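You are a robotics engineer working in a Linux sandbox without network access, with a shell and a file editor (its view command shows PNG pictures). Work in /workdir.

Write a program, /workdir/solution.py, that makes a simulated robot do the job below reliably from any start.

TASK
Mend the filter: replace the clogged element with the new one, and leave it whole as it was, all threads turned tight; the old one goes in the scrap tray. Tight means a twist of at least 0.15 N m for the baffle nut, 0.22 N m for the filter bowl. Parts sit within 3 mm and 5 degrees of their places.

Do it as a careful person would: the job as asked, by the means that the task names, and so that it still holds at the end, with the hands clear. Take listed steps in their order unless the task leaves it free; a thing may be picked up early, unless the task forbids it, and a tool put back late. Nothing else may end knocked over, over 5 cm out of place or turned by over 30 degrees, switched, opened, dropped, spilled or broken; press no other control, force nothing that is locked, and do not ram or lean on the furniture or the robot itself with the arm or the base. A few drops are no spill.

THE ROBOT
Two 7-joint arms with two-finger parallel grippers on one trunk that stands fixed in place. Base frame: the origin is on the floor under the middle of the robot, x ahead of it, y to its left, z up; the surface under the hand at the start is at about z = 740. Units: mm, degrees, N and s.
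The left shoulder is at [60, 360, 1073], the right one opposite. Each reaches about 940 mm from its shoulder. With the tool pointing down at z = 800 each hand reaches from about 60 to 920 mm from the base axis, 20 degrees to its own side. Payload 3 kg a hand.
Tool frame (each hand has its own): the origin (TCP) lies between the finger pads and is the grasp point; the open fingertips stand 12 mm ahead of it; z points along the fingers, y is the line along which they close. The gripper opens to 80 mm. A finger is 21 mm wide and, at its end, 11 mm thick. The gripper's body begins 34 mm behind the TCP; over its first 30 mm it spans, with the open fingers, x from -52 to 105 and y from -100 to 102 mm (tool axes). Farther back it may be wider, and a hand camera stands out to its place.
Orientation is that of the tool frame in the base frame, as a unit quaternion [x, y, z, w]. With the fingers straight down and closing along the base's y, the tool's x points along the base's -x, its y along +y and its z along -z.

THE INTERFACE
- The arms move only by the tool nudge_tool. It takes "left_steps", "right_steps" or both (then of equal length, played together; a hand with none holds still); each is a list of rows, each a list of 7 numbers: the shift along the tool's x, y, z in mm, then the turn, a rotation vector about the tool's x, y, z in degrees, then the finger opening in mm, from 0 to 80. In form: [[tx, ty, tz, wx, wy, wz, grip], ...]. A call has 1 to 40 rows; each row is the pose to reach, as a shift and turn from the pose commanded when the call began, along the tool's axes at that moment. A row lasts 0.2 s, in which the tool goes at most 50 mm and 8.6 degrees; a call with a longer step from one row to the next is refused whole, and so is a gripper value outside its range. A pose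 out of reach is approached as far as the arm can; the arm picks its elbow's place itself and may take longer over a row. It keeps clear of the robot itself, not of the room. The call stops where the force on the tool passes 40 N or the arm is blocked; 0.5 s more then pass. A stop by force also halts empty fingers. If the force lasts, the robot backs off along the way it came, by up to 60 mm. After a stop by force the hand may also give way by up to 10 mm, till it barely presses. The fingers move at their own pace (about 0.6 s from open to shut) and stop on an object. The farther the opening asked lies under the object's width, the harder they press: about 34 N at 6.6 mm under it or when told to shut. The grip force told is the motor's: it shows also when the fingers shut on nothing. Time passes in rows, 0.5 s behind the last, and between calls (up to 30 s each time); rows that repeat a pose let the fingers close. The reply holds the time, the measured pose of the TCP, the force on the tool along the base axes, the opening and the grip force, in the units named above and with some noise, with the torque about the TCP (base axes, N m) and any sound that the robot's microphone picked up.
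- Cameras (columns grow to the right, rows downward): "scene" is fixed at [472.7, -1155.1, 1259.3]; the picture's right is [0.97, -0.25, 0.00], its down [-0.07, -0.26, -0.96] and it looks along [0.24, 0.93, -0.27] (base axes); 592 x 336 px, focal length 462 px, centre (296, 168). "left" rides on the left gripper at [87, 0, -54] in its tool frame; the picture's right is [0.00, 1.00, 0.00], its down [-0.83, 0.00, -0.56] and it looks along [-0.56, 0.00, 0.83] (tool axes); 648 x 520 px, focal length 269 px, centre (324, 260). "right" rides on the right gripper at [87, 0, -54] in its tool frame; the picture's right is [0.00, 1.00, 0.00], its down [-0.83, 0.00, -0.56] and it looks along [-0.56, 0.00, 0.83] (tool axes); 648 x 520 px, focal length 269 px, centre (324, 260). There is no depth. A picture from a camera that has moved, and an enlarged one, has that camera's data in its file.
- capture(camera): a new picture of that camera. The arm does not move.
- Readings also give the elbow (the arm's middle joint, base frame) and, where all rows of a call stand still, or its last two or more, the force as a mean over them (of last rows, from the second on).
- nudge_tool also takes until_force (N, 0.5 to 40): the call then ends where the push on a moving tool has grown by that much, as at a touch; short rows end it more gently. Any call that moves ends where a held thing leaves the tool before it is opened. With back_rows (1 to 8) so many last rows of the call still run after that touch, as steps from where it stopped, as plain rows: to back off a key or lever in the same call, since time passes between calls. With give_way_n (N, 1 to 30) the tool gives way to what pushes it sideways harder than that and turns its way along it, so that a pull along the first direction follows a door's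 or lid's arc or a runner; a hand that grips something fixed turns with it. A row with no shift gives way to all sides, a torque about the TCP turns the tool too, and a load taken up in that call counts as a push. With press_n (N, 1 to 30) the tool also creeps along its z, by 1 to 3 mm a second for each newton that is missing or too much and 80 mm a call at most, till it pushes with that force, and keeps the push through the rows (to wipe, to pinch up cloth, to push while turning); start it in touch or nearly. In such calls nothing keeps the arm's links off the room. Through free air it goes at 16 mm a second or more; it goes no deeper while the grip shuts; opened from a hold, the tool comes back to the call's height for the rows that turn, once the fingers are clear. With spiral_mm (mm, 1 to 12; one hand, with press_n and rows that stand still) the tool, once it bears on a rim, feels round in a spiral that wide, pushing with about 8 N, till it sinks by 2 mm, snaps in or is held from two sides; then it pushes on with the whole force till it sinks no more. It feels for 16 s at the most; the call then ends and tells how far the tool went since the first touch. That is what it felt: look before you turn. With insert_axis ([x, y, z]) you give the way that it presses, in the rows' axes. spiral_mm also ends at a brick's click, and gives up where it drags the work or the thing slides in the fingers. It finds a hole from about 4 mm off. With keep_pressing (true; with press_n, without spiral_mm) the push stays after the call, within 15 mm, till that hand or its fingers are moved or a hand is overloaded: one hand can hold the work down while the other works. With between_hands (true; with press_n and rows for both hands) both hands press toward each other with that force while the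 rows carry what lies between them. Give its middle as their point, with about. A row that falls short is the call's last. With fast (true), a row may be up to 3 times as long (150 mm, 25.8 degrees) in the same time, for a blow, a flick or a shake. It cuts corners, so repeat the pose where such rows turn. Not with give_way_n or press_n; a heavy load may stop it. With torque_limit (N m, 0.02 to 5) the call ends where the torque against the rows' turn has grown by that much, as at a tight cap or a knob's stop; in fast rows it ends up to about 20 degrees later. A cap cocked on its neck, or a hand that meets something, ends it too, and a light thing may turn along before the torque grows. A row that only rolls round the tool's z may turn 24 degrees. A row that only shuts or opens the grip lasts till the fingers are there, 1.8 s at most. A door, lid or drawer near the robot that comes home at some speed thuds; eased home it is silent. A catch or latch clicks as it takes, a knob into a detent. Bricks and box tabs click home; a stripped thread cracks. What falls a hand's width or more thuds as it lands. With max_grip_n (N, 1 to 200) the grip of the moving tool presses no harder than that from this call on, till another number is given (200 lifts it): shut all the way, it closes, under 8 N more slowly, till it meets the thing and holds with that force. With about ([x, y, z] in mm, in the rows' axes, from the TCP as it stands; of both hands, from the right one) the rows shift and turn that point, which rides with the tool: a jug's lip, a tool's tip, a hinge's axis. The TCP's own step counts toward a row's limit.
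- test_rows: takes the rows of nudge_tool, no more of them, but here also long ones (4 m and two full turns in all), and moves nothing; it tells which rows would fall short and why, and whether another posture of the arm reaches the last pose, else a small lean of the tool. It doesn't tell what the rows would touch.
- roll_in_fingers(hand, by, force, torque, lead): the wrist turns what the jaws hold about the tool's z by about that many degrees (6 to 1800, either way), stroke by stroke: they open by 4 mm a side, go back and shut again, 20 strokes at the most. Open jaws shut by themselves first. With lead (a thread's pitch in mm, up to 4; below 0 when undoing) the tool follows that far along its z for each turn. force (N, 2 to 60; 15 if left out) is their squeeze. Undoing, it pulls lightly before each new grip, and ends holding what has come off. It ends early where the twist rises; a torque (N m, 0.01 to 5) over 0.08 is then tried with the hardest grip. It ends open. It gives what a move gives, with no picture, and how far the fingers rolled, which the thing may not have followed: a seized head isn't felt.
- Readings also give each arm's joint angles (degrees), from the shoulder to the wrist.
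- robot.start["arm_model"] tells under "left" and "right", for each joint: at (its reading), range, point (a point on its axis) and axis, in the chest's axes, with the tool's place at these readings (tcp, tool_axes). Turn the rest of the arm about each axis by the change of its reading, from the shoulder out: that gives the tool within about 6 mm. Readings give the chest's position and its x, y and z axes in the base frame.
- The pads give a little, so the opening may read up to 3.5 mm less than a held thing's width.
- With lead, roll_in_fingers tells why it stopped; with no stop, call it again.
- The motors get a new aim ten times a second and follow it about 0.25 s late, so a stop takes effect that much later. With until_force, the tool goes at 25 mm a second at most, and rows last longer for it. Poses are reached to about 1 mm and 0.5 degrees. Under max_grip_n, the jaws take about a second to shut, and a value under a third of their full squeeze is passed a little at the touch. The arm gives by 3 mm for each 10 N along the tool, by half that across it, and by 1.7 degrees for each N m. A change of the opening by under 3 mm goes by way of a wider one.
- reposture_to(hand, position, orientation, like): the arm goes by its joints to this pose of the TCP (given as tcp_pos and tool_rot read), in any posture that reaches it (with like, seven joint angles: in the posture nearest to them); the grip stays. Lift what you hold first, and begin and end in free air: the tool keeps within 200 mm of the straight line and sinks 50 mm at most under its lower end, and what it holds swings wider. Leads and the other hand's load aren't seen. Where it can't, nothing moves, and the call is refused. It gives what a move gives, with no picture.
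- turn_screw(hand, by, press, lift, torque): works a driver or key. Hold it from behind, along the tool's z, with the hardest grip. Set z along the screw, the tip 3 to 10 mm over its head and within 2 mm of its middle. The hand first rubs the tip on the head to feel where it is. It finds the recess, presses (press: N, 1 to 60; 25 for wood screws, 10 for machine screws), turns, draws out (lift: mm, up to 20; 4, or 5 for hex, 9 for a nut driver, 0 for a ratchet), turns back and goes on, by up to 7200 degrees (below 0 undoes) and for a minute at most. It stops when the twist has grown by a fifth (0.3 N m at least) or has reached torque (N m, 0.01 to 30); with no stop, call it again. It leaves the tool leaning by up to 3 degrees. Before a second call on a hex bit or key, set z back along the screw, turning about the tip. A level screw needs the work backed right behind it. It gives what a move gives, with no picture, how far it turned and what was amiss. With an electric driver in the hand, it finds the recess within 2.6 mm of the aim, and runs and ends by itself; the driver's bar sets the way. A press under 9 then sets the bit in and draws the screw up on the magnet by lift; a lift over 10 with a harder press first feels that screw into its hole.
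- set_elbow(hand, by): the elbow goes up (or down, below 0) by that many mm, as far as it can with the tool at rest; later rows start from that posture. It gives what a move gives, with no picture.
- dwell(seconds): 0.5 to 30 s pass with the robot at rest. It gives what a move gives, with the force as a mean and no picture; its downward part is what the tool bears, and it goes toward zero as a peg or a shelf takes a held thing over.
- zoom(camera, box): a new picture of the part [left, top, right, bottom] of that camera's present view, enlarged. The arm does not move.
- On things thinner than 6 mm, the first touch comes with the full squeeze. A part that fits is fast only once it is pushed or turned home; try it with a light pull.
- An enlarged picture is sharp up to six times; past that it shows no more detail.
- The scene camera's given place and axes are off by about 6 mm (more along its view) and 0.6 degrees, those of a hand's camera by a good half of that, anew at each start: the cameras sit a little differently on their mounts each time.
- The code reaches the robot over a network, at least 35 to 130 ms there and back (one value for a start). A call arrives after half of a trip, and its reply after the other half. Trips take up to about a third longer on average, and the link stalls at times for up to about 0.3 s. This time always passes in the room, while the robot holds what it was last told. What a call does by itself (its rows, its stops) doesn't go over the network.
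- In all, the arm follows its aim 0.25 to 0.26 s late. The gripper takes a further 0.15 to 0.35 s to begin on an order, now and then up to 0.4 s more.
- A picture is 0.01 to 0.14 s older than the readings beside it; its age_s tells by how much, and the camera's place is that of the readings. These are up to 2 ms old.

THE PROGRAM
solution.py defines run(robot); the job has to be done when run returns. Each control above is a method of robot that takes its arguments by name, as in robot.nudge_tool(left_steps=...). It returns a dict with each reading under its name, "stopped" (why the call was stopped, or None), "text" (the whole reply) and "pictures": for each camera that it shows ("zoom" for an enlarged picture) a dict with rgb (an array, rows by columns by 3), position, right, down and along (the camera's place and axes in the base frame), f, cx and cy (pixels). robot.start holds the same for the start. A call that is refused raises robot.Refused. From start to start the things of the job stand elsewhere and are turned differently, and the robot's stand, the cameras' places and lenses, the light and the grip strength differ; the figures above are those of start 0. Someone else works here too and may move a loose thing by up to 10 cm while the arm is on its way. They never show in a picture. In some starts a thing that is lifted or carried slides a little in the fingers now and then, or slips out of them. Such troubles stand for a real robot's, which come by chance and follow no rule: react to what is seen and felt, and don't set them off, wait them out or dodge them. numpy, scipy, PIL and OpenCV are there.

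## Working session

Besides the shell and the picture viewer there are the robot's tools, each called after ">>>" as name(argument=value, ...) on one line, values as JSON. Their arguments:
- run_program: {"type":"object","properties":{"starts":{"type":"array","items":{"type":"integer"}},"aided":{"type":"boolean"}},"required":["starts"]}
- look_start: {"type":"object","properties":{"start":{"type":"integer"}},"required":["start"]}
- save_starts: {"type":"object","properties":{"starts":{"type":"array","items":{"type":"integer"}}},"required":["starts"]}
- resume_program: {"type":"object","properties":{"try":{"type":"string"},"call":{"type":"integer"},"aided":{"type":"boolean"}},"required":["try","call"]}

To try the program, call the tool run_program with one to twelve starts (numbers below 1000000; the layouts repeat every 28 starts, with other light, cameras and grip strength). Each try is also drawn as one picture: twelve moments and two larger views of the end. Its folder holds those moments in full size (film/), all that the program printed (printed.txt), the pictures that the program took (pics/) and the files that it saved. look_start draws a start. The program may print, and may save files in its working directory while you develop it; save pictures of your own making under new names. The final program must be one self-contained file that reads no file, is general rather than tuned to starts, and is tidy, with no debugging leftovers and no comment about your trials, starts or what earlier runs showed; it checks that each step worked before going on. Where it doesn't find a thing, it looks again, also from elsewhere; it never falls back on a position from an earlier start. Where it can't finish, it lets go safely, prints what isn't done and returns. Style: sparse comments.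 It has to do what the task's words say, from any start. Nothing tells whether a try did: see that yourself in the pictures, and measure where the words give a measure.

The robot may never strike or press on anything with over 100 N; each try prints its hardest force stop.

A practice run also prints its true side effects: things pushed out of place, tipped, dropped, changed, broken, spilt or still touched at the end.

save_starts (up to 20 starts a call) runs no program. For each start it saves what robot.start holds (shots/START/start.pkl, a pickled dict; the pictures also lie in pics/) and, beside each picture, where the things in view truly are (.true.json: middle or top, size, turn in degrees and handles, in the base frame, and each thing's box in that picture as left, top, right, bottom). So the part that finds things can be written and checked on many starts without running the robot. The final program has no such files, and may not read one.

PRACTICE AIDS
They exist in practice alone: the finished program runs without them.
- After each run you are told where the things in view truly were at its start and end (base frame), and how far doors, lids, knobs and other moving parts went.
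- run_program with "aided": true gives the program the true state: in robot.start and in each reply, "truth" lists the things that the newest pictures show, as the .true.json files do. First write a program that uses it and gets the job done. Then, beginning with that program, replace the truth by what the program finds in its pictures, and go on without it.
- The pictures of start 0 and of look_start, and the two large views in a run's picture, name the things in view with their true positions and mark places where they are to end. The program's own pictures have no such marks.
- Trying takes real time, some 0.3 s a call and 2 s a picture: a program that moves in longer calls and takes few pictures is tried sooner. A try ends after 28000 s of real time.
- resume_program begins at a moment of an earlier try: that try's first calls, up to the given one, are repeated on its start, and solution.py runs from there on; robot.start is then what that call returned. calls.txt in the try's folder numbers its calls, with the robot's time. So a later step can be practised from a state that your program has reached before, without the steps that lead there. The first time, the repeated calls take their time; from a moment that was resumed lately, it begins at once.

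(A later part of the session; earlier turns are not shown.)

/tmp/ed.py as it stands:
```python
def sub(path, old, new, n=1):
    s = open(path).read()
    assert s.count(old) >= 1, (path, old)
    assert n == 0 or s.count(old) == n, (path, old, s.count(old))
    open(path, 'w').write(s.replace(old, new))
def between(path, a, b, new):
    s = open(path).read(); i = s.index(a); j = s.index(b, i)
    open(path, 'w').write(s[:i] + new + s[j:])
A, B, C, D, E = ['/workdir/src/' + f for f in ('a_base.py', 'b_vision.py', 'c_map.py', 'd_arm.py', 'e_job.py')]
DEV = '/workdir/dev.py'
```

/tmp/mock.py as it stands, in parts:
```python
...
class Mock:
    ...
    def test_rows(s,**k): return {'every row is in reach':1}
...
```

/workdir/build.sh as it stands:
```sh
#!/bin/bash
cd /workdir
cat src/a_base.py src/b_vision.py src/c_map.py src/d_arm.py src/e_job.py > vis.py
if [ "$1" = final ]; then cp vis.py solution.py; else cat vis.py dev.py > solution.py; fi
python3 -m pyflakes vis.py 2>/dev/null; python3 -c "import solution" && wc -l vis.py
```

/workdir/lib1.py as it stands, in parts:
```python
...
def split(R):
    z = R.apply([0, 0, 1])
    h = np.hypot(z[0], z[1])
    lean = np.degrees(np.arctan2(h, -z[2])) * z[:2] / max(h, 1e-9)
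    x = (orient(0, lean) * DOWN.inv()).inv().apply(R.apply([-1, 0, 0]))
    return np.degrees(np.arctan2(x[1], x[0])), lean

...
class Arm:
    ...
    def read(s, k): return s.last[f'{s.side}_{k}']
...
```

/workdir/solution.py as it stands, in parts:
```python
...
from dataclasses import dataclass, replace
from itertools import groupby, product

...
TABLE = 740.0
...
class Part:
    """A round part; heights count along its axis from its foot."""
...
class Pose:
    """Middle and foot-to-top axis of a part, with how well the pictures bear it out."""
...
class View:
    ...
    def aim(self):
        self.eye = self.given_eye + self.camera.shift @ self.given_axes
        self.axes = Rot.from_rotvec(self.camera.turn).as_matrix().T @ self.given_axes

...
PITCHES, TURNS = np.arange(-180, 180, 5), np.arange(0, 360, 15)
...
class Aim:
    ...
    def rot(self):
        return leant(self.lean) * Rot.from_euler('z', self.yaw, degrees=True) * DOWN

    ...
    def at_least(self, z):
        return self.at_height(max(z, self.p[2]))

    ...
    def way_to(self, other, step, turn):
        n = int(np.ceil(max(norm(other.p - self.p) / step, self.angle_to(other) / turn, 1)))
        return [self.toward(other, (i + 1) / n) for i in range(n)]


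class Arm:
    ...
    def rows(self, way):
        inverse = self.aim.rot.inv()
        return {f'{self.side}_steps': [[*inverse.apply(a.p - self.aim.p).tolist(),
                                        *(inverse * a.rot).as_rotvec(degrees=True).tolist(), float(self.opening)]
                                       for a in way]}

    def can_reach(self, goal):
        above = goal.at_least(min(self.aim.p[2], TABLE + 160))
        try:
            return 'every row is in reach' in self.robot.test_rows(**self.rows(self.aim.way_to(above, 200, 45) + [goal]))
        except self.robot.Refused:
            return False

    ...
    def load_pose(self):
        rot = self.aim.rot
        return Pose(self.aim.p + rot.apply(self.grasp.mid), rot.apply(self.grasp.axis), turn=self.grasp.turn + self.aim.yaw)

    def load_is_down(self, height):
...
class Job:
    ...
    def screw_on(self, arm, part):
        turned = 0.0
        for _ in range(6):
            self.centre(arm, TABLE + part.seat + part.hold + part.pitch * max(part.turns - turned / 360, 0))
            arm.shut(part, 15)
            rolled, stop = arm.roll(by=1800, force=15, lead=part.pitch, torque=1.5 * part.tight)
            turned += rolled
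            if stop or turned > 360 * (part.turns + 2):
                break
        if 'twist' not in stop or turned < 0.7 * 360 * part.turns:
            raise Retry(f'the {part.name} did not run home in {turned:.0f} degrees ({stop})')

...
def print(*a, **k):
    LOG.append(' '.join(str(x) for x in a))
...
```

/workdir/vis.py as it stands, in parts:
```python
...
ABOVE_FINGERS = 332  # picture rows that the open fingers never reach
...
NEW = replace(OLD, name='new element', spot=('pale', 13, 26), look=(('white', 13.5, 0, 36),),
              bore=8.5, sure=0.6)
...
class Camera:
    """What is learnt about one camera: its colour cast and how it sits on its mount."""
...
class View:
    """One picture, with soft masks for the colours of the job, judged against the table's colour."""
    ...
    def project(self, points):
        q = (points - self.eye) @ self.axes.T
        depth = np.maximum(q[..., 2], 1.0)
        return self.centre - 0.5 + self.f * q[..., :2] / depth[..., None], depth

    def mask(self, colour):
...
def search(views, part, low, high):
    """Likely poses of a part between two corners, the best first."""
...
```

```bash
cd /workdir && cp -r src src_v4 && ./build.sh final && awk 'length>120 {print FILENAME": "FNR": "$0}' src/*.py; grep -n "#" solution.py | cut -c1-170; python3 -m pyflakes solution.py; python3 - <<'E'
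import ast,re,collections
s=open('/workdir/solution.py').read(); t=ast.parse(s)
names=collections.Counter(re.findall(r'[A-Za-z_]\w*',s))
for n in ast.walk(t):
    if isinstance(n,(ast.FunctionDef,ast.ClassDef)) and names[n.name]<2: print('unused',n.name)
    if isinstance(n,ast.Name) and isinstance(n.ctx,ast.Store) and names[n.id]<2: print('unused var',n.id,n.lineno)
    if isinstance(n,ast.Attribute) and isinstance(n.ctx,ast.Store) and names[n.attr]<2: print('unused attr',n.attr,n.lineno)
E
```

```text
1375 vis.py
src/a_base.py: 69: BOWL = Part('filter bowl', ('brass', 7, 87), (('dark', 24, 0, 10), ('glass', 24, 10, 80), ('brass', 5.2, 85.5, 90.5), ('dark', 4, 91, 101)),
src/b_vision.py: 92:     t = np.clip(-eye[..., 0] * ray[..., 0] / (ray[..., 0] ** 2 + ray[..., 1] ** 2 + 1e-6), ends[0], np.minimum(ends[1], reach))
src/d_arm.py: 176:             return 'every row is in reach' in self.robot.test_rows(**self.rows(self.aim.way_to(above, 200, 45) + [goal]))
src/d_arm.py: 239:         return Pose(self.aim.p + rot.apply(self.grasp.mid), rot.apply(self.grasp.axis), turn=self.grasp.turn + self.aim.yaw)
src/e_job.py: 272:         return np.where(tilts <= target.slack, cost, np.inf).min(axis=1) + np.interp(abs(PITCHES), (0, 5, 90), (0, 2.5, 11))
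13:BENCH = (480, 1000, -700, 460)  # x and y range that is searched and mapped
16:FILTER_BODY = ((52, HEAD), (22, HEAD + 10), (3, HEAD + 60))  # radius and top of head, thread and stud
18:ABOVE_FINGERS = 332  # picture rows that the open fingers never reach
19:GAPE, LOOSE = 22, 14  # how much wider than a part the fingers open to take it, and to leave it
21:SIDES = (-45, 45, 125, -125)  # turns of the hand from which to look
37:    spot: tuple       # (colour, radius, height) of the patch that is searched for
38:    look: tuple       # (colour, radius, from, to) of each piece that the cameras see
39:    body: tuple       # (radius, from, to) of each piece that takes up room
40:    hold: float       # height of the TCP in the grip
41:    width: float      # opening in that grip
42:    seat: float       # height of its foot above the table when fitted
43:    lean_ok: float    # tilt from which it safely drops back on its foot
45:    sure: float = 0.7  # outline score from which a close look is believed
46:    rest: float = 90.0  # tilt when it lies on its side
87:    turn: float = 0.0  # about its axis, since the start
88:    slack: float = 0.0  # of a target: how far tilted from it the part may be let go
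148:# ---------------------------------------------------------------- pictures
445:# ---------------------------------------------------------------- the bench
449:MARGINS = ((0, 20.0), (3, 3.0), (7, 0.8), (13, 0.25))  # gap in mm, and the cost of being nearer
528:        self.wanted = None  # the part that the present step is about
612:# ---------------------------------------------------------------- the arms
627:PALM = 34  # behind the TCP
628:FOLDED = [0, -25, 0, 142, 0, 62, 0]  # joint angles of a parked arm
652:    short: float = 0.0  # how far the fingers stop short of its axis
739:        self.load = self.grasp = None  # the part held, and its pose in the tool's frame
892:# ---------------------------------------------------------------- the job
902:        self.main = self.arms[0]  # the arm nearer to the filter
904:        self.windows = 0.0  # bearing of the guard's windows as found
905:        self.misses = []  # poses of the hand in which a pick has failed in this step
906:        self.steady = False  # a search has just found the part where it was
940:    # ------------------------------------------------------------ getting about
993:    # ------------------------------------------------------------ looking
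1122:    # ------------------------------------------------------------ choosing how to hold things
1212:    # ------------------------------------------------------------ handling
1324:    # ------------------------------------------------------------ the steps
python3.13: No module named pyflakes
```

```bash
cd /workdir && cat > /tmp/p1.py <<'E'
import sys; sys.path.insert(0,'/tmp')
from ed import *
sub(A, """BOWL = Part('filter bowl', ('brass', 7, 87), (('dark', 24, 0, 10), ('glass', 24, 10, 80), ('brass', 5.2, 85.5, 90.5), ('dark', 4, 91, 101)),
""", """BOWL = Part('filter bowl', ('brass', 7, 87),
            (('dark', 24, 0, 10), ('glass', 24, 10, 80), ('brass', 5.2, 85.5, 90.5), ('dark', 4, 91, 101)),
""")
sub(A, "from itertools import groupby, product", "from itertools import groupby, product")
sub(B, """    t = np.clip(-eye[..., 0] * ray[..., 0] / (ray[..., 0] ** 2 + ray[..., 1] ** 2 + 1e-6), ends[0], np.minimum(ends[1], reach))
""", """    nearest = -eye[..., 0] * ray[..., 0] / (ray[..., 0] ** 2 + ray[..., 1] ** 2 + 1e-6)
    t = np.clip(nearest, ends[0], np.minimum(ends[1], reach))
""")
sub(D, """        above = goal.at_least(min(self.aim.p[2], TABLE + 160))
        try:
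            return 'every row is in reach' in self.robot.test_rows(**self.rows(self.aim.way_to(above, 200, 45) + [goal]))
""", """        way = self.aim.way_to(goal.at_least(min(self.aim.p[2], TABLE + 160)), 200, 45) + [goal]
        try:
            return 'every row is in reach' in self.robot.test_rows(**self.rows(way))
""")
sub(D, """        rot = self.aim.rot
        return Pose(self.aim.p + rot.apply(self.grasp.mid), rot.apply(self.grasp.axis), turn=self.grasp.turn + self.aim.yaw)
""", """        rot, grasp = self.aim.rot, self.grasp
        return Pose(self.aim.p + rot.apply(grasp.mid), rot.apply(grasp.axis), turn=grasp.turn + self.aim.yaw)
""")
sub(E, """        return np.where(tilts <= target.slack, cost, np.inf).min(axis=1) + np.interp(abs(PITCHES), (0, 5, 90), (0, 2.5, 11))
""", """        askew = np.interp(abs(PITCHES), (0, 5, 90), (0, 2.5, 11))
        return np.where(tilts <= target.slack, cost, np.inf).min(axis=1) + askew
""")
sub(E, """            if stop or turned > 360 * (part.turns + 2):
                break
        if 'twist' not in stop or turned < 0.7 * 360 * part.turns:
""", """            if stop or turned > 360 * (part.turns + 1):
                break
        if turned < 0.7 * 360 * part.turns:
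""")
E
python3 /tmp/p1.py && ./build.sh final && awk 'length>120' solution.py; grep -n -A3 "^def ramp" solution.py; sed -n 140,152p solution.py; tail -c 300 solution.py | cat -A | tail -3; grep -h "rolled: [0-9]" runs/036_*/log.txt | sed -E 's/.*F\[[^]]*\] //' | sed -E 's/[0-9.]+/N/' | sort | uniq -c
```

```text
1378 vis.py
145:def ramp(x, lo, hi):
146-    return np.clip((x - lo) / (hi - lo), 0, 1)
147-
148-

def bearing(v):
    return float(np.degrees(np.arctan2(v[1], v[0])))


def ramp(x, lo, hi):
    return np.clip((x - lo) / (hi - lo), 0, 1)


# ---------------------------------------------------------------- pictures

class Camera:
    """What is learnt about one camera: its colour cast and how it sits on its mount."""
    except Exception as trouble:$
        print(f'Stopped: {trouble}. Not done: {"; ".join(title for title, _, _ in job.steps)}.')$
    job.finish()$
     34  ['fingers rolled: N']
     24 the twist at the wrist rose to the torque asked for ['fingers rolled: N']
```

>>> run_program(starts=[3001,3002,3003,3004,3005,3006,3007,3008,3009,3010,3011,3012])

```text
start 3001: the program ran to its end; ended at 1254 s after 558 calls; force stops 0; side effects: none; picture: runs/037_start3001/film.png
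truly, at the start (base frame, mm): new element middle [840.0, -326.0, 758.0], turned -15.0 degrees; baffle nut middle [730.0, -90.0, 852.0], turned -90.0 degrees; filter bowl middle [730.0, -90.0, 847.0], turned -90.0 degrees; bowl guard middle [730.0, -90.0, 834.0], turned -90.0 degrees; clogged element middle [730.0, -90.0, 824.0], turned -90.0 degrees; flt scrap top [830.0, 100.0, 744.0], turned -90.0 degrees; front cap middle [689.0, -485.0, 766.0], turned -90.0 degrees; spares block middle [820.0, -270.0, 751.0], turned -90.0 degrees; black barrel middle [802.0, -473.0, 809.0], turned 0.0 degrees
truly, at the end (base frame, mm): new element middle [729.0, -90.0, 824.0], turned -15.0 degrees; baffle nut middle [730.0, -90.0, 852.0], turned -143.0 degrees; filter bowl middle [730.0, -90.0, 847.0], turned -61.0 degrees; bowl guard middle [730.0, -90.0, 834.0], turned -91.0 degrees; clogged element middle [831.0, 100.0, 762.0], turned -90.0 degrees; flt scrap top [830.0, 100.0, 744.0], turned -90.0 degrees; front cap middle [689.0, -485.0, 766.0], turned -90.0 degrees; buffer ring middle [695.0, -555.0, 766.0], turned 0.0 degrees; black barrel middle [802.0, -473.0, 809.0], turned 0.0 degrees
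Done: find the filter and the new element.
Done: take off the bowl guard.
Done: take off the filter bowl.
Done: take off the baffle nut.
Done: put the clogged element in the scrap tray.
Done: fit the new element.
The baffle nut is tightened to 0.22 N m.
Done: fit the baffle nut.
The filter bowl is tightened to 0.68 N m.
Done: fit the filter bowl.
Done: fit the bowl guard.
Done: see that the clogged element is still in the tray.

start 3002: the program ran to its end; ended at 1298 s after 581 calls; force stops 0; side effects: none; picture: runs/037_start3002/film.png
truly, at the start (base frame, mm): new element middle [666.0, -64.0, 758.0], turned -132.0 degrees; baffle nut middle [730.0, -90.0, 852.0], turned -90.0 degrees; filter bowl middle [730.0, -90.0, 847.0], turned -90.0 degrees; bowl guard middle [730.0, -90.0, 834.0], turned -90.0 degrees; clogged element middle [730.0, -90.0, 824.0], turned -90.0 degrees; flt scrap top [830.0, 100.0, 744.0], turned -90.0 degrees; front cap middle [689.0, -485.0, 766.0], turned -90.0 degrees; spares block middle [820.0, -270.0, 751.0], turned -90.0 degrees; black barrel middle [802.0, -473.0, 809.0], turned 0.0 degrees; barrel board middle [740.0, -510.0, 752.0], turned -90.0 degrees; buffer ring middle [695.0, -555.0, 766.0], turned 0.0 degrees; piston rod middle [802.0, -552.0, 843.0], turned 0.0 degrees
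truly, at the end (base frame, mm): new element middle [731.0, -90.0, 824.0], turned -131.0 degrees; baffle nut middle [730.0, -90.0, 852.0], turned -118.0 degrees; filter bowl middle [730.0, -90.0, 848.0], turned -70.0 degrees; bowl guard middle [730.0, -90.0, 834.0], turned -90.0 degrees; clogged element middle [829.0, 100.0, 762.0], turned -89.0 degrees; flt scrap top [830.0, 100.0, 744.0], turned -90.0 degrees; front cap middle [689.0, -485.0, 766.0], turned -90.0 degrees; buffer ring middle [695.0, -555.0, 766.0], turned 0.0 degrees; black barrel middle [802.0, -473.0, 809.0], turned 0.0 degrees; barrel board middle [740.0, -510.0, 752.0], turned -90.0 degrees
Done: find the filter and the new element.
Done: take off the bowl guard.
Done: take off the filter bowl.
Done: take off the baffle nut.
Done: put the clogged element in the scrap tray.
Done: fit the new element.
The baffle nut is tightened to 0.24 N m.
Done: fit the baffle nut.
The filter bowl is tightened to 0.31 N m.
Done: fit the filter bowl.
Done: fit the bowl guard.
Done: see that the clogged element is still in the tray.

start 3003: the program ran to its end; ended at 1291 s after 568 calls; force stops 0; side effects: none; picture: runs/037_start3003/film.png
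truly, at the start (base frame, mm): new element middle [907.0, -214.0, 758.0], turned -90.0 degrees; baffle nut middle [730.0, 10.0, 852.0], turned -90.0 degrees; filter bowl middle [730.0, 10.0, 847.0], turned -90.0 degrees; bowl guard middle [730.0, 10.0, 834.0], turned -90.0 degrees; clogged element middle [730.0, 10.0, 824.0], turned -90.0 degrees; flt scrap top [830.0, 200.0, 744.0], turned -90.0 degrees; front cap middle [689.0, -385.0, 766.0], turned -90.0 degrees; black barrel middle [802.0, -373.0, 809.0], turned 0.0 degrees; spares block middle [820.0, -170.0, 751.0], turned -90.0 degrees; buffer ring middle [695.0, -455.0, 766.0], turned 0.0 degrees; barrel board middle [740.0, -410.0, 752.0], turned -90.0 degrees; piston rod middle [802.0, -452.0, 843.0], turned 0.0 degrees
truly, at the end (base frame, mm): new element middle [730.0, 11.0, 824.0], turned -89.0 degrees; baffle nut middle [730.0, 10.0, 852.0], turned -113.0 degrees; filter bowl middle [730.0, 10.0, 848.0], turned -55.0 degrees; bowl guard middle [730.0, 10.0, 834.0], turned -90.0 degrees; clogged element middle [832.0, 199.0, 762.0], turned -88.0 degrees; flt scrap top [830.0, 200.0, 744.0], turned -90.0 degrees; front cap middle [689.0, -385.0, 766.0], turned -90.0 degrees; buffer ring middle [695.0, -455.0, 766.0], turned 0.0 degrees; black barrel middle [802.0, -373.0, 809.0], turned 0.0 degrees; barrel board middle [740.0, -410.0, 752.0], turned -90.0 degrees; rear cap middle [693.0, -580.0, 837.0], turned -90.0 degrees; piston rod middle [802.0, -452.0, 843.0], turned 0.0 degrees
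Done: find the filter and the new element.
Done: take off the bowl guard.
Done: take off the filter bowl.
Done: take off the baffle nut.
Done: put the clogged element in the scrap tray.
Done: fit the new element.
The baffle nut is tightened to 0.26 N m.
Done: fit the baffle nut.
The filter bowl is tightened to 0.36 N m.
Done: fit the filter bowl.
Done: fit the bowl guard.
Done: see that the clogged element is still in the tray.

start 3004: the program ran to its end; ended at 312 s after 150 calls; force stops 0; side effects: none; picture: runs/037_start3004/film.png
truly, at the start (base frame, mm): new element middle [727.0, -239.0, 758.0], turned -151.0 degrees; baffle nut middle [730.0, -40.0, 852.0], turned -90.0 degrees; filter bowl middle [730.0, -40.0, 847.0], turned -90.0 degrees; bowl guard middle [730.0, -40.0, 834.0], turned -90.0 degrees; clogged element middle [730.0, -40.0, 824.0], turned -90.0 degrees; flt scrap top [830.0, 150.0, 744.0], turned -90.0 degrees; front cap middle [689.0, -435.0, 766.0], turned -90.0 degrees; black barrel middle [802.0, -423.0, 809.0], turned 0.0 degrees; buffer ring middle [695.0, -505.0, 766.0], turned 0.0 degrees; barrel board middle [740.0, -460.0, 752.0], turned -90.0 degrees
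truly, at the end (base frame, mm): new element middle [727.0, -239.0, 758.0], turned -151.0 degrees; baffle nut middle [730.0, -40.0, 852.0], turned -90.0 degrees; filter bowl middle [730.0, -40.0, 847.0], turned -90.0 degrees; bowl guard middle [730.0, -40.0, 834.0], turned -90.0 degrees; clogged element middle [730.0, -40.0, 824.0], turned -90.0 degrees; flt scrap top [830.0, 150.0, 744.0], turned -90.0 degrees; front cap middle [689.0, -435.0, 766.0], turned -90.0 degrees; buffer ring middle [695.0, -505.0, 766.0], turned 0.0 degrees; black barrel middle [802.0, -423.0, 809.0], turned 0.0 degrees; barrel board middle [740.0, -460.0, 752.0], turned -90.0 degrees
Stopped: the new element was not found. Not done: find the filter and the new element; take off the bowl guard; take off the filter bowl; take off the baffle nut; put the clogged element in the scrap tray; fit the new element; fit the baffle nut; fit the filter bowl; fit the bowl guard; see that the clogged element is still in the tray.

start 3005: the program ran to its end; ended at 1259 s after 593 calls; force stops 0; side effects: none; picture: runs/037_start3005/film.png
truly, at the start (base frame, mm): new element middle [741.0, -171.0, 758.0], turned 120.0 degrees; baffle nut middle [730.0, -90.0, 852.0], turned -90.0 degrees; filter bowl middle [730.0, -90.0, 847.0], turned -90.0 degrees; bowl guard middle [730.0, -90.0, 834.0], turned -90.0 degrees; clogged element middle [730.0, -90.0, 824.0], turned -90.0 degrees; flt scrap top [830.0, 100.0, 744.0], turned -90.0 degrees
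truly, at the end (base frame, mm): new element middle [729.0, -90.0, 824.0], turned 120.0 degrees; baffle nut middle [730.0, -90.0, 852.0], turned -115.0 degrees; filter bowl middle [730.0, -90.0, 848.0], turned -103.0 degrees; bowl guard middle [730.0, -90.0, 834.0], turned -90.0 degrees; clogged element middle [828.0, 99.0, 762.0], turned -91.0 degrees; flt scrap top [830.0, 100.0, 744.0], turned -90.0 degrees; front cap middle [689.0, -485.0, 766.0], turned -90.0 degrees; buffer ring middle [695.0, -555.0, 766.0], turned 0.0 degrees; black barrel middle [802.0, -473.0, 809.0], turned 0.0 degrees; barrel board middle [740.0, -510.0, 752.0], turned -90.0 degrees
Done: find the filter and the new element.
Done: take off the bowl guard.
Done: take off the filter bowl.
Done: take off the baffle nut.
Done: put the clogged element in the scrap tray.
Done: fit the new element.
The baffle nut is tightened to 0.21 N m.
Done: fit the baffle nut.
The filter bowl is tightened to 0.29 N m.
Done: fit the filter bowl.
Done: fit the bowl guard.
Done: see that the clogged element is still in the tray.

start 3006: the program ran to its end; ended at 1332 s after 646 calls; force stops 0; side effects: none; picture: runs/037_start3006/film.png
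truly, at the start (base frame, mm): new element middle [810.0, -181.0, 772.0], turned 45.0 degrees; baffle nut middle [730.0, -90.0, 852.0], turned -90.0 degrees; filter bowl middle [730.0, -90.0, 847.0], turned -90.0 degrees; bowl guard middle [730.0, -90.0, 834.0], turned -90.0 degrees; clogged element middle [730.0, -90.0, 824.0], turned -90.0 degrees; flt scrap top [830.0, 100.0, 744.0], turned -90.0 degrees; scrap tray middle [830.0, 100.0, 755.0], turned -90.0 degrees; front cap middle [689.0, -485.0, 766.0], turned -90.0 degrees; black barrel middle [802.0, -473.0, 809.0], turned 0.0 degrees
truly, at the end (base frame, mm): new element middle [730.0, -90.0, 824.0], turned 40.0 degrees; baffle nut middle [730.0, -90.0, 852.0], turned -159.0 degrees; filter bowl middle [730.0, -90.0, 848.0], turned -73.0 degrees; bowl guard middle [730.0, -90.0, 834.0], turned -86.0 degrees; clogged element middle [831.0, 97.0, 762.0], turned -89.0 degrees; flt scrap top [830.0, 100.0, 744.0], turned -90.0 degrees; front cap middle [689.0, -485.0, 766.0], turned -90.0 degrees; buffer ring middle [695.0, -555.0, 766.0], turned 0.0 degrees; black barrel middle [802.0, -473.0, 809.0], turned 0.0 degrees; barrel board middle [740.0, -510.0, 752.0], turned -90.0 degrees
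Done: find the filter and the new element.
Done: take off the bowl guard.
Done: take off the filter bowl.
Done: take off the baffle nut.
Done: put the clogged element in the scrap tray.
Done: fit the new element.
The baffle nut is tightened to 0.18 N m.
Done: fit the baffle nut.
The filter bowl is tightened to 0.32 N m.
Done: fit the filter bowl.
Done: fit the bowl guard.
Done: see that the clogged element is still in the tray.

start 3007: the program ran to its end; ended at 1343 s after 622 calls; force stops 0; side effects: none; picture: runs/037_start3007/film.png
truly, at the start (base frame, mm): new element middle [834.0, -88.0, 758.0], turned 153.0 degrees; baffle nut middle [730.0, 10.0, 852.0], turned -90.0 degrees; filter bowl middle [730.0, 10.0, 847.0], turned -90.0 degrees; bowl guard middle [730.0, 10.0, 834.0], turned -90.0 degrees; clogged element middle [730.0, 10.0, 824.0], turned -90.0 degrees; flt scrap top [830.0, 200.0, 744.0], turned -90.0 degrees; front cap middle [689.0, -385.0, 766.0], turned -90.0 degrees; black barrel middle [802.0, -373.0, 809.0], turned 0.0 degrees; spares block middle [820.0, -170.0, 751.0], turned -90.0 degrees; buffer ring middle [695.0, -455.0, 766.0], turned 0.0 degrees; barrel board middle [740.0, -410.0, 752.0], turned -90.0 degrees; scrap tray middle [830.0, 200.0, 755.0], turned -90.0 degrees; piston rod middle [802.0, -452.0, 843.0], turned 0.0 degrees
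truly, at the end (base frame, mm): new element middle [730.0, 10.0, 824.0], turned 151.0 degrees; baffle nut middle [730.0, 10.0, 852.0], turned -117.0 degrees; filter bowl middle [730.0, 10.0, 848.0], turned -85.0 degrees; bowl guard middle [730.0, 10.0, 834.0], turned -92.0 degrees; clogged element middle [834.0, 200.0, 762.0], turned -89.0 degrees; flt scrap top [830.0, 200.0, 744.0], turned -90.0 degrees; front cap middle [689.0, -385.0, 766.0], turned -90.0 degrees; buffer ring middle [695.0, -455.0, 766.0], turned 0.0 degrees; black barrel middle [802.0, -373.0, 809.0], turned 0.0 degrees; barrel board middle [740.0, -410.0, 752.0], turned -90.0 degrees; rear cap middle [693.0, -580.0, 837.0], turned -90.0 degrees; piston rod middle [802.0, -452.0, 843.0], turned 0.0 degrees
Done: find the filter and the new element.
Done: take off the bowl guard.
Done: take off the filter bowl.
Done: take off the baffle nut.
Done: put the clogged element in the scrap tray.
Done: fit the new element.
The baffle nut is tightened to 0.22 N m.
Done: fit the baffle nut.
The filter bowl is tightened to 0.35 N m.
Done: fit the filter bowl.
Done: fit the bowl guard.
Done: see that the clogged element is still in the tray.

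start 3008: the program ran to its end; ended at 1231 s after 541 calls; force stops 0; side effects: none; picture: runs/037_start3008/film.png
truly, at the start (base frame, mm): new element middle [730.0, -169.0, 758.0], turned 75.0 degrees; baffle nut middle [730.0, 10.0, 852.0], turned -90.0 degrees; filter bowl middle [730.0, 10.0, 847.0], turned -90.0 degrees; bowl guard middle [730.0, 10.0, 834.0], turned -90.0 degrees; clogged element middle [730.0, 10.0, 824.0], turned -90.0 degrees; flt scrap top [830.0, 200.0, 744.0], turned -90.0 degrees; front cap middle [689.0, -385.0, 766.0], turned -90.0 degrees; black barrel middle [802.0, -373.0, 809.0], turned 0.0 degrees; buffer ring middle [695.0, -455.0, 766.0], turned 0.0 degrees; spares block middle [820.0, -170.0, 751.0], turned -90.0 degrees; barrel board middle [740.0, -410.0, 752.0], turned -90.0 degrees; piston rod middle [802.0, -452.0, 843.0], turned 0.0 degrees
truly, at the end (base frame, mm): new element middle [730.0, 11.0, 824.0], turned 73.0 degrees; baffle nut middle [730.0, 10.0, 852.0], turned -98.0 degrees; filter bowl middle [730.0, 10.0, 848.0], turned -100.0 degrees; bowl guard middle [730.0, 10.0, 834.0], turned -91.0 degrees; clogged element middle [832.0, 199.0, 762.0], turned -89.0 degrees; flt scrap top [830.0, 200.0, 744.0], turned -90.0 degrees; front cap middle [689.0, -385.0, 766.0], turned -90.0 degrees; buffer ring middle [695.0, -455.0, 766.0], turned 0.0 degrees; black barrel middle [802.0, -373.0, 809.0], turned 0.0 degrees; barrel board middle [740.0, -410.0, 752.0], turned -90.0 degrees; rear cap middle [693.0, -580.0, 837.0], turned -90.0 degrees; piston rod middle [802.0, -452.0, 843.0], turned 0.0 degrees
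Done: find the filter and the new element.
Done: take off the bowl guard.
Done: take off the filter bowl.
Done: take off the baffle nut.
Done: put the clogged element in the scrap tray.
Done: fit the new element.
The baffle nut is tightened to 0.21 N m.
Done: fit the baffle nut.
Trouble on the way to fit the filter bowl: the filter bowl is not where it was.
The filter bowl is tightened to 0.31 N m.
Done: fit the filter bowl.
Done: fit the bowl guard.
Done: see that the clogged element is still in the tray.

start 3009: the program ran to its end; ended at 1274 s after 595 calls; force stops 0; side effects: none; picture: runs/037_start3009/film.png
truly, at the start (base frame, mm): new element middle [652.0, -104.0, 752.0], turned 80.0 degrees; baffle nut middle [730.0, -90.0, 852.0], turned -90.0 degrees; filter bowl middle [730.0, -90.0, 847.0], turned -90.0 degrees; bowl guard middle [730.0, -90.0, 834.0], turned -90.0 degrees; clogged element middle [730.0, -90.0, 824.0], turned -90.0 degrees; flt scrap top [830.0, 100.0, 744.0], turned -90.0 degrees; scrap tray middle [830.0, 100.0, 755.0], turned -90.0 degrees
truly, at the end (base frame, mm): new element middle [730.0, -90.0, 824.0], turned -113.0 degrees; baffle nut middle [730.0, -90.0, 852.0], turned -113.0 degrees; filter bowl middle [730.0, -90.0, 848.0], turned -75.0 degrees; bowl guard middle [730.0, -90.0, 834.0], turned -89.0 degrees; clogged element middle [830.0, 100.0, 762.0], turned -81.0 degrees; flt scrap top [830.0, 100.0, 744.0], turned -90.0 degrees; front cap middle [689.0, -485.0, 766.0], turned -90.0 degrees; buffer ring middle [695.0, -555.0, 766.0], turned 0.0 degrees; black barrel middle [802.0, -473.0, 809.0], turned 0.0 degrees; barrel board middle [740.0, -510.0, 752.0], turned -90.0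 degrees
Done: find the filter and the new element.
Done: take off the bowl guard.
Done: take off the filter bowl.
Done: take off the baffle nut.
Done: put the clogged element in the scrap tray.
Done: fit the new element.
The baffle nut is tightened to 0.24 N m.
Done: fit the baffle nut.
The filter bowl is tightened to 0.30 N m.
Done: fit the filter bowl.
Done: fit the bowl guard.
Done: see that the clogged element is still in the tray.

start 3010: the program ran to its end; ended at 1343 s after 615 calls; force stops 0; side effects: none; picture: runs/037_start3010/film.png
truly, at the start (base frame, mm): new element middle [815.0, -52.0, 758.0], turned -150.0 degrees; baffle nut middle [730.0, 10.0, 852.0], turned -90.0 degrees; filter bowl middle [730.0, 10.0, 847.0], turned -90.0 degrees; bowl guard middle [730.0, 10.0, 834.0], turned -90.0 degrees; clogged element middle [730.0, 10.0, 824.0], turned -90.0 degrees; flt scrap top [830.0, 200.0, 744.0], turned -90.0 degrees; front cap middle [689.0, -385.0, 766.0], turned -90.0 degrees; black barrel middle [802.0, -373.0, 809.0], turned 0.0 degrees; spares block middle [820.0, -170.0, 751.0], turned -90.0 degrees; scrap tray middle [830.0, 200.0, 755.0], turned -90.0 degrees
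truly, at the end (base frame, mm): new element middle [730.0, 10.0, 824.0], turned -151.0 degrees; baffle nut middle [730.0, 10.0, 852.0], turned -75.0 degrees; filter bowl middle [730.0, 10.0, 847.0], turned -77.0 degrees; bowl guard middle [730.0, 10.0, 834.0], turned -91.0 degrees; clogged element middle [832.0, 201.0, 762.0], turned -89.0 degrees; flt scrap top [830.0, 200.0, 744.0], turned -90.0 degrees; front cap middle [689.0, -385.0, 766.0], turned -90.0 degrees; buffer ring middle [695.0, -455.0, 766.0], turned 0.0 degrees; black barrel middle [802.0, -373.0, 809.0], turned 0.0 degrees; barrel board middle [740.0, -410.0, 752.0], turned -90.0 degrees; rear cap middle [693.0, -580.0, 837.0], turned -90.0 degrees; piston rod middle [802.0, -452.0, 843.0], turned 0.0 degrees
Done: find the filter and the new element.
Done: take off the bowl guard.
Done: take off the filter bowl.
Done: take off the baffle nut.
Done: put the clogged element in the scrap tray.
Done: fit the new element.
The baffle nut is tightened to 0.23 N m.
Done: fit the baffle nut.
The filter bowl is tightened to 0.50 N m.
Done: fit the filter bowl.
Done: fit the bowl guard.
Done: see that the clogged element is still in the tray.

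start 3011: the program ran to its end; ended at 1256 s after 561 calls; force stops 0; side effects: none; picture: runs/037_start3011/film.png
truly, at the start (base frame, mm): new element middle [734.0, -142.0, 758.0], turned 5.0 degrees; baffle nut middle [730.0, 10.0, 852.0], turned -90.0 degrees; filter bowl middle [730.0, 10.0, 847.0], turned -90.0 degrees; bowl guard middle [730.0, 10.0, 834.0], turned -90.0 degrees; clogged element middle [730.0, 10.0, 824.0], turned -90.0 degrees; flt scrap top [830.0, 200.0, 744.0], turned -90.0 degrees; front cap middle [689.0, -385.0, 766.0], turned -90.0 degrees; black barrel middle [802.0, -373.0, 809.0], turned 0.0 degrees; scrap tray middle [830.0, 200.0, 755.0], turned -90.0 degrees; buffer ring middle [695.0, -455.0, 766.0], turned 0.0 degrees; barrel board middle [740.0, -410.0, 752.0], turned -90.0 degrees; piston rod middle [802.0, -452.0, 843.0], turned 0.0 degrees; spares block middle [820.0, -170.0, 751.0], turned -90.0 degrees
truly, at the end (base frame, mm): new element middle [730.0, 11.0, 824.0], turned 6.0 degrees; baffle nut middle [730.0, 10.0, 852.0], turned -23.0 degrees; filter bowl middle [730.0, 10.0, 847.0], turned -36.0 degrees; bowl guard middle [730.0, 10.0, 834.0], turned -90.0 degrees; clogged element middle [835.0, 201.0, 762.0], turned -90.0 degrees; flt scrap top [830.0, 200.0, 744.0], turned -90.0 degrees; front cap middle [689.0, -385.0, 766.0], turned -90.0 degrees; buffer ring middle [695.0, -455.0, 766.0], turned 0.0 degrees; black barrel middle [802.0, -373.0, 809.0], turned 0.0 degrees; barrel board middle [740.0, -410.0, 752.0], turned -90.0 degrees; rear cap middle [693.0, -580.0, 837.0], turned -90.0 degrees; piston rod middle [802.0, -452.0, 843.0], turned 0.0 degrees
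Done: find the filter and the new element.
Done: take off the bowl guard.
Done: take off the filter bowl.
Done: take off the baffle nut.
Done: put the clogged element in the scrap tray.
Done: fit the new element.
The baffle nut is tightened to 0.21 N m.
Done: fit the baffle nut.
The filter bowl is tightened to 0.30 N m.
Done: fit the filter bowl.
Done: fit the bowl guard.
Done: see that the clogged element is still in the tray.

start 3012: the program ran to its end; ended at 1408 s after 650 calls; force stops 0; side effects: none; picture: runs/037_start3012/film.png
truly, at the start (base frame, mm): new element middle [651.0, -177.0, 752.0], turned -111.0 degrees; baffle nut middle [730.0, -40.0, 852.0], turned -90.0 degrees; filter bowl middle [730.0, -40.0, 847.0], turned -90.0 degrees; bowl guard middle [730.0, -40.0, 834.0], turned -90.0 degrees; clogged element middle [730.0, -40.0, 824.0], turned -90.0 degrees; flt scrap top [830.0, 150.0, 744.0], turned -90.0 degrees; scrap tray middle [830.0, 150.0, 755.0], turned -90.0 degrees; spares block middle [722.0, -194.0, 751.0], turned -116.0 degrees; front cap middle [689.0, -435.0, 766.0], turned -90.0 degrees; black barrel middle [802.0, -423.0, 809.0], turned 0.0 degrees; buffer ring middle [695.0, -505.0, 766.0], turned 0.0 degrees
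truly, at the end (base frame, mm): new element middle [729.0, -40.0, 824.0], turned 142.0 degrees; baffle nut middle [730.0, -40.0, 852.0], turned -102.0 degrees; filter bowl middle [730.0, -40.0, 848.0], turned -121.0 degrees; bowl guard middle [730.0, -40.0, 834.0], turned -91.0 degrees; clogged element middle [831.0, 150.0, 762.0], turned -90.0 degrees; flt scrap top [830.0, 150.0, 744.0], turned -90.0 degrees; front cap middle [689.0, -435.0, 766.0], turned -90.0 degrees; buffer ring middle [695.0, -505.0, 766.0], turned 0.0 degrees; black barrel middle [802.0, -423.0, 809.0], turned 0.0 degrees; barrel board middle [740.0, -460.0, 752.0], turned -90.0 degrees
Done: find the filter and the new element.
Done: take off the bowl guard.
Done: take off the filter bowl.
Done: take off the baffle nut.
Done: put the clogged element in the scrap tray.
Done: fit the new element.
Trouble on the way to fit the baffle nut: the baffle nut is not where it was.
The baffle nut is tightened to 0.19 N m.
Done: fit the baffle nut.
The filter bowl is tightened to 0.35 N m.
Done: fit the filter bowl.
Done: fit the bowl guard.
Done: see that the clogged element is still in the tray.
```

```bash
cd /workdir && ls runs/037_start3004 runs/037_start3004/pics | head -100; head -c 1500 runs/037_start3004/calls.txt
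```

```text
runs/037_start3004:
calls.txt
film
film.png
pics
printed.txt
solution.py

runs/037_start3004/pics:
000_left.json
000_left.png
000_right.json
000_right.png
000_scene.json
000_scene.png
005_left.json
005_left.png
012_right.json
012_right.png
014_right.json
014_right.png
021_left.json
021_left.png
022_zoom.json
022_zoom.png
024_left.json
024_left.png
025_zoom.json
025_zoom.png
028_left.json
028_left.png
029_zoom.json
029_zoom.png
037_right.json
037_right.png
038_zoom.json
038_zoom.png
041_right.json
041_right.png
042_zoom.json
042_zoom.png
045_right.json
045_right.png
046_zoom.json
046_zoom.png
050_right.json
050_right.png
051_zoom.json
051_zoom.png
054_right.json
054_right.png
055_zoom.json
055_zoom.png
057_right.json
057_right.png
058_zoom.json
058_zoom.png
062_right.json
062_right.png
063_zoom.json
063_zoom.png
066_right.json
066_right.png
067_zoom.json
067_zoom.png
069_right.json
069_right.png
070_zoom.json
070_zoom.png
076_right.json
076_right.png
077_zoom.json
077_zoom.png
079_right.json
079_right.png
080_zoom.json
080_zoom.png
083_right.json
083_right.png
084_zoom.json
084_zoom.png
090_left.json
090_left.png
096_right.json
096_right.png
099_right.json
099_right.png
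105_left.json
105_left.png
106_zoom.json
106_zoom.png
109_left.json
109_left.png
110_zoom.json
110_zoom.png
112_left.json
112_left.png
113_zoom.json
113_zoom.png
116_left.json
1 1.0 s nudge_tool
2 1.9 s nudge_tool
3 3.1 s reposture_to
4 4.8 s nudge_tool
5 4.9 s capture
6 5.7 s nudge_tool
7 7.0 s nudge_tool
8 8.9 s reposture_to
9 11.1 s nudge_tool
10 11.1 s capture
11 13.3 s nudge_tool
12 13.4 s capture
13 15.5 s nudge_tool
14 16.6 s nudge_tool
15 18.5 s reposture_to
16 21.9 s nudge_tool
17 21.9 s capture
18 22.1 s zoom
19 25.5 s nudge_tool
20 25.6 s capture
21 25.6 s zoom
22 29.0 s nudge_tool
23 29.1 s capture
24 29.1 s zoom
25 29.9 s nudge_tool
26 34.7 s nudge_tool
27 35.8 s nudge_tool
28 37.6 s reposture_to
29 40.7 s nudge_tool
30 40.7 s capture
31 40.8 s zoom
32 41.6 s nudge_tool
33 44.9 s nudge_tool
34 45.0 s capture
35 45.1 s zoom
36 48.4 s nudge_tool
37 48.5 s capture
38 48.6 s zoom
39 61.8 s nudge_tool
40 63.8 s nudge_tool
41 63.8 s capture
42 63.9 s zoom
43 67.3 s nudge_tool
44 67.3 s capture
45 67.4 s zoom
46 70.8 s nudge_tool
47 70.9 s capture
48 70.9 s zoom
49 78.2 s nudge_tool
50 80.4 s nudge_tool
51 80.4 s capture
52 80.5 s zoom
53 83.9 s nudge_tool
54 83.9 s capture
55 84.0 s zoom
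56 87.4 s nudge_tool
57 87.5 s capture
58 87.5 s zoom
59 91.8 s nudge_tool
60 96.5 s nudge_tool
61 99.0 s nudge_tool
62 99.1 s capture
63 99.2 s zoom
64 102.6 s nudge_tool
65 102.7 s capture
66 102.8 s zoom
67 106.2 s nudge_tool
68 106.3 s capture
69 106.4 s zoom
70 110.8 s nudge_tool
71 115.2 s nudge_tool
72 116.9 s reposture_to
73 120.1 s nudge_tool
74 120.1 s capture
75 121.7 s nudge_tool
76 123.0 s nudge_tool
77 124.8 s reposture_to
78 126.7 s nudge_tool
```

View /workdir/runs/037_start3004/film.png

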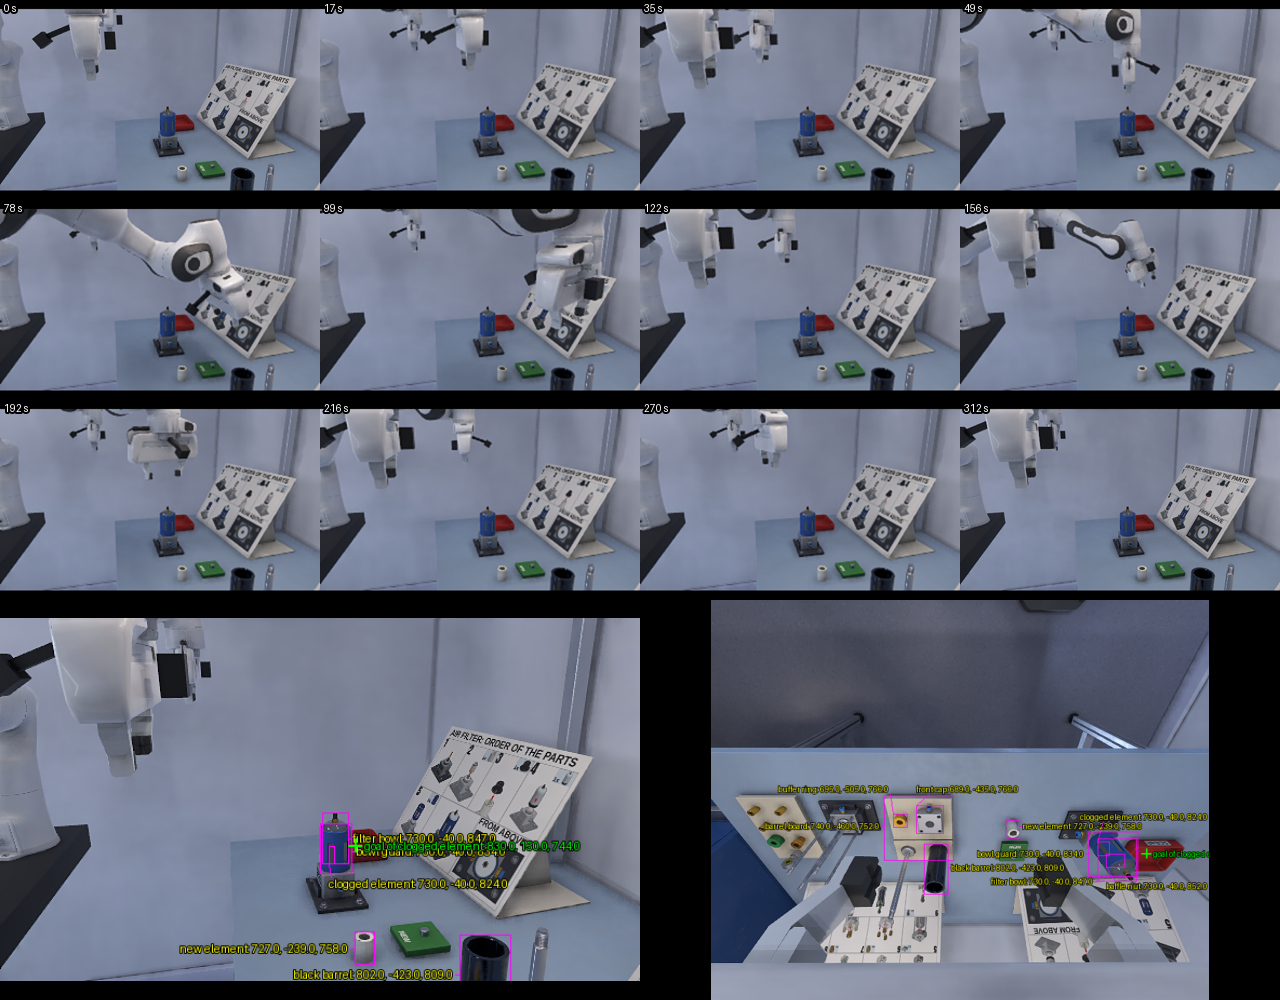

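```bash
cd /workdir && cat runs/037_start3004/pics/012_right.json; cat > /tmp/r1.py <<'E'
import sys, json, glob; sys.path.insert(0,'/workdir')
import numpy as np, cv2
from vis import *
from PIL import Image
d=sys.argv[1]; P=np.array(eval(sys.argv[2]),float)
def load(f):
    j=json.load(open(f[:-4]+'.json')); j['rgb']=np.array(Image.open(f).convert('RGB')); return j
cams={'left':Camera(),'right':Camera()}
views=[]; tiles=[]
for f in sorted(glob.glob(d+'/pics/*.png')):
    side=f.split('_')[-1][:-4]
    if side not in cams: continue
    pic=load(f); v=View(pic,cams[side],ABOVE_FINGERS); v.name=f.split('/')[-1]; views.append(v)
    uv,_=v.project(P); x,y=uv.round().astype(int)
    if 25<x<620 and 25<y<305:
        sl=np.s_[y-25:y+25,x-25:x+25]
        t=np.vstack([pic['rgb'][sl]]+[np.dstack([v.mask(c)[sl]*255]*3).astype(np.uint8) for c in ('white','pale','table')])
        tiles.append(cv2.resize(t,None,fx=2.5,fy=2.5,interpolation=cv2.INTER_NEAREST))
        s=np.s_[y-2:y+3,x-2:x+3]
        print(v.name, cams[side].cast.round(3), 'u %.3f v %.3f l %.2f'%(np.median(v.u[s]),np.median(v.v[s]),np.median(v.light[s])))
Image.fromarray(np.hstack(tiles[:12])).save('/tmp/r1.png')
for g in search(views[:11],NEW,(530,-560,TABLE),(980,400,TABLE+56)): print(g)
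E
python3 /tmp/r1.py runs/037_start3004 "727,-239,758"
```

```text
{"position": [593.1, -421.9, 1089.4], "right": [0.1086, 0.9941, -0.0021], "down": [0.8234, -0.0888, 0.5605], "along": [0.5569, -0.0626, -0.8282], "f": 269.4, "cx": 324.0, "cy": 260.0, "age_s": 0.042}000_left.png [-0.104  0.157] u 0.047 v -0.053 l -0.27
000_right.png [-0.105  0.052] u 0.102 v -0.051 l 0.06
005_left.png [-0.104  0.157] u 0.034 v -0.056 l -0.24
012_right.png [-0.105  0.052] u 0.120 v -0.059 l -0.82
014_right.png [-0.105  0.052] u 0.120 v -0.046 l -0.86
021_left.png [-0.104  0.157] u 0.036 v -0.046 l -0.23
028_left.png [-0.104  0.157] u 0.035 v -0.054 l -0.31
037_right.png [-0.105  0.052] u 0.074 v 0.019 l -0.13
045_right.png [-0.105  0.052] u 0.107 v -0.053 l 0.17
050_right.png [-0.105  0.052] u 0.097 v -0.033 l -0.99
054_right.png [-0.105  0.052] u 0.117 v -0.053 l -0.85
057_right.png [-0.105  0.052] u 0.119 v -0.049 l -0.84
079_right.png [-0.105  0.052] u 0.109 v -0.055 l -0.01
083_right.png [-0.105  0.052] u 0.104 v -0.036 l -0.09
090_left.png [-0.104  0.157] u 0.036 v -0.053 l -0.27
096_right.png [-0.105  0.052] u 0.111 v -0.054 l -0.92
099_right.png [-0.105  0.052] u 0.115 v -0.055 l -0.23
122_right.png [-0.105  0.052] u 0.105 v -0.050 l -0.02
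124_right.png [-0.105  0.052] u 0.053 v 0.069 l -0.71
148_right.png [-0.105  0.052] u 0.105 v -0.053 l 0.07
150_right.png [-0.105  0.052] u 0.078 v -0.002 l -0.98
154_right.png [-0.105  0.052] u 0.048 v 0.054 l -0.15
160_right.png [-0.105  0.052] u 0.105 v -0.051 l 0.25
176_right.png [-0.105  0.052] u 0.121 v -0.061 l -0.86
Pose(mid=array([ 727.39073007, -252.21273961,  752.0221061 ]), axis=array([-0.00413268,  0.10291059,  0.99468203]), score=0.6438296144651257, turn=0.0, slack=0.0)
Pose(mid=array([ 727.39783234, -252.23601007,  752.00555101]), axis=array([-0.00403183,  0.10294872,  0.99467849]), score=0.6438290926475064, turn=0.0, slack=0.0)
Pose(mid=array([ 727.39988495, -252.2414369 ,  751.99293567]), axis=array([-0.00393293,  0.10246878,  0.99472845]), score=0.6436145922736283, turn=0.0, slack=0.0)
Pose(mid=array([ 816.31915694, -401.51853323,  758.46040598]), axis=array([ 0.81339423, -0.02759692,  0.58105786]), score=0.3347973263406723, turn=0.0, slack=0.0)
Pose(mid=array([762.5618229 , -89.79059964, 734.14794779]), axis=array([-0.01168688, -0.99296671,  0.11781566]), score=0.2733509273711839, turn=0.0, slack=0.0)
```

View /tmp/r1.png

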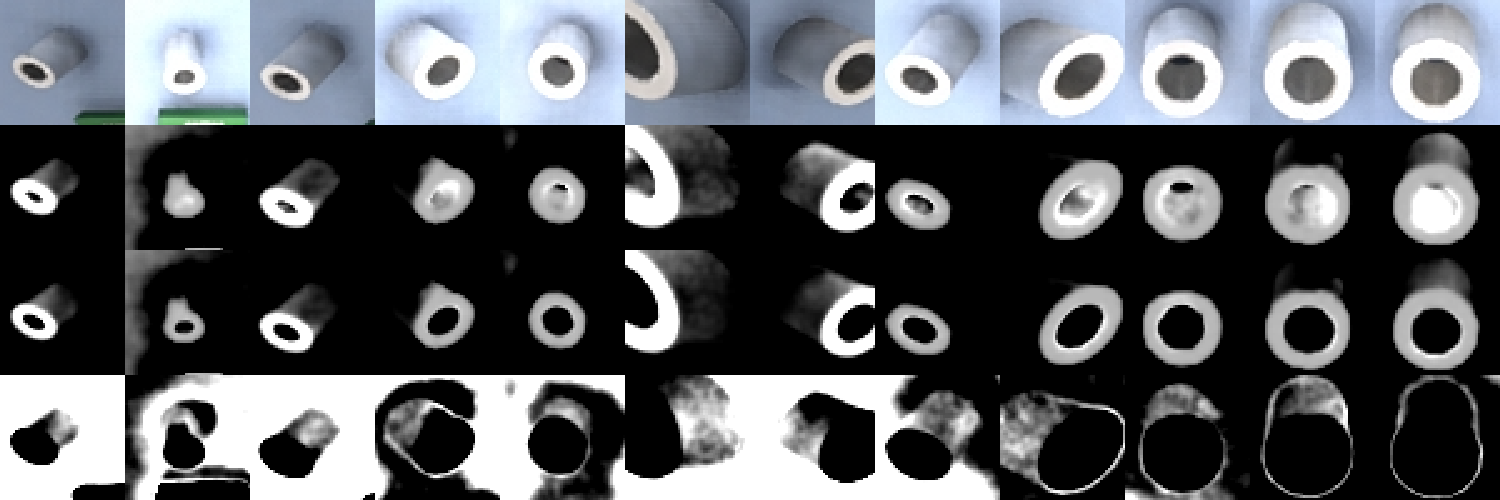

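```bash
cd /workdir && python3 - <<'E'
from PIL import Image
import glob
fs=['000_left','000_right','005_left','012_right','051_zoom','055_zoom']
W=Image.new('RGB',(1620,860))
for i,f in enumerate(fs):
    im=Image.open(f'runs/037_start3004/pics/{f}.png').convert('RGB').resize((540,430)); W.paste(im,(i%3*540,i//3*430))
W.save('/tmp/r2.png')
E
```

```text
(no output)
```

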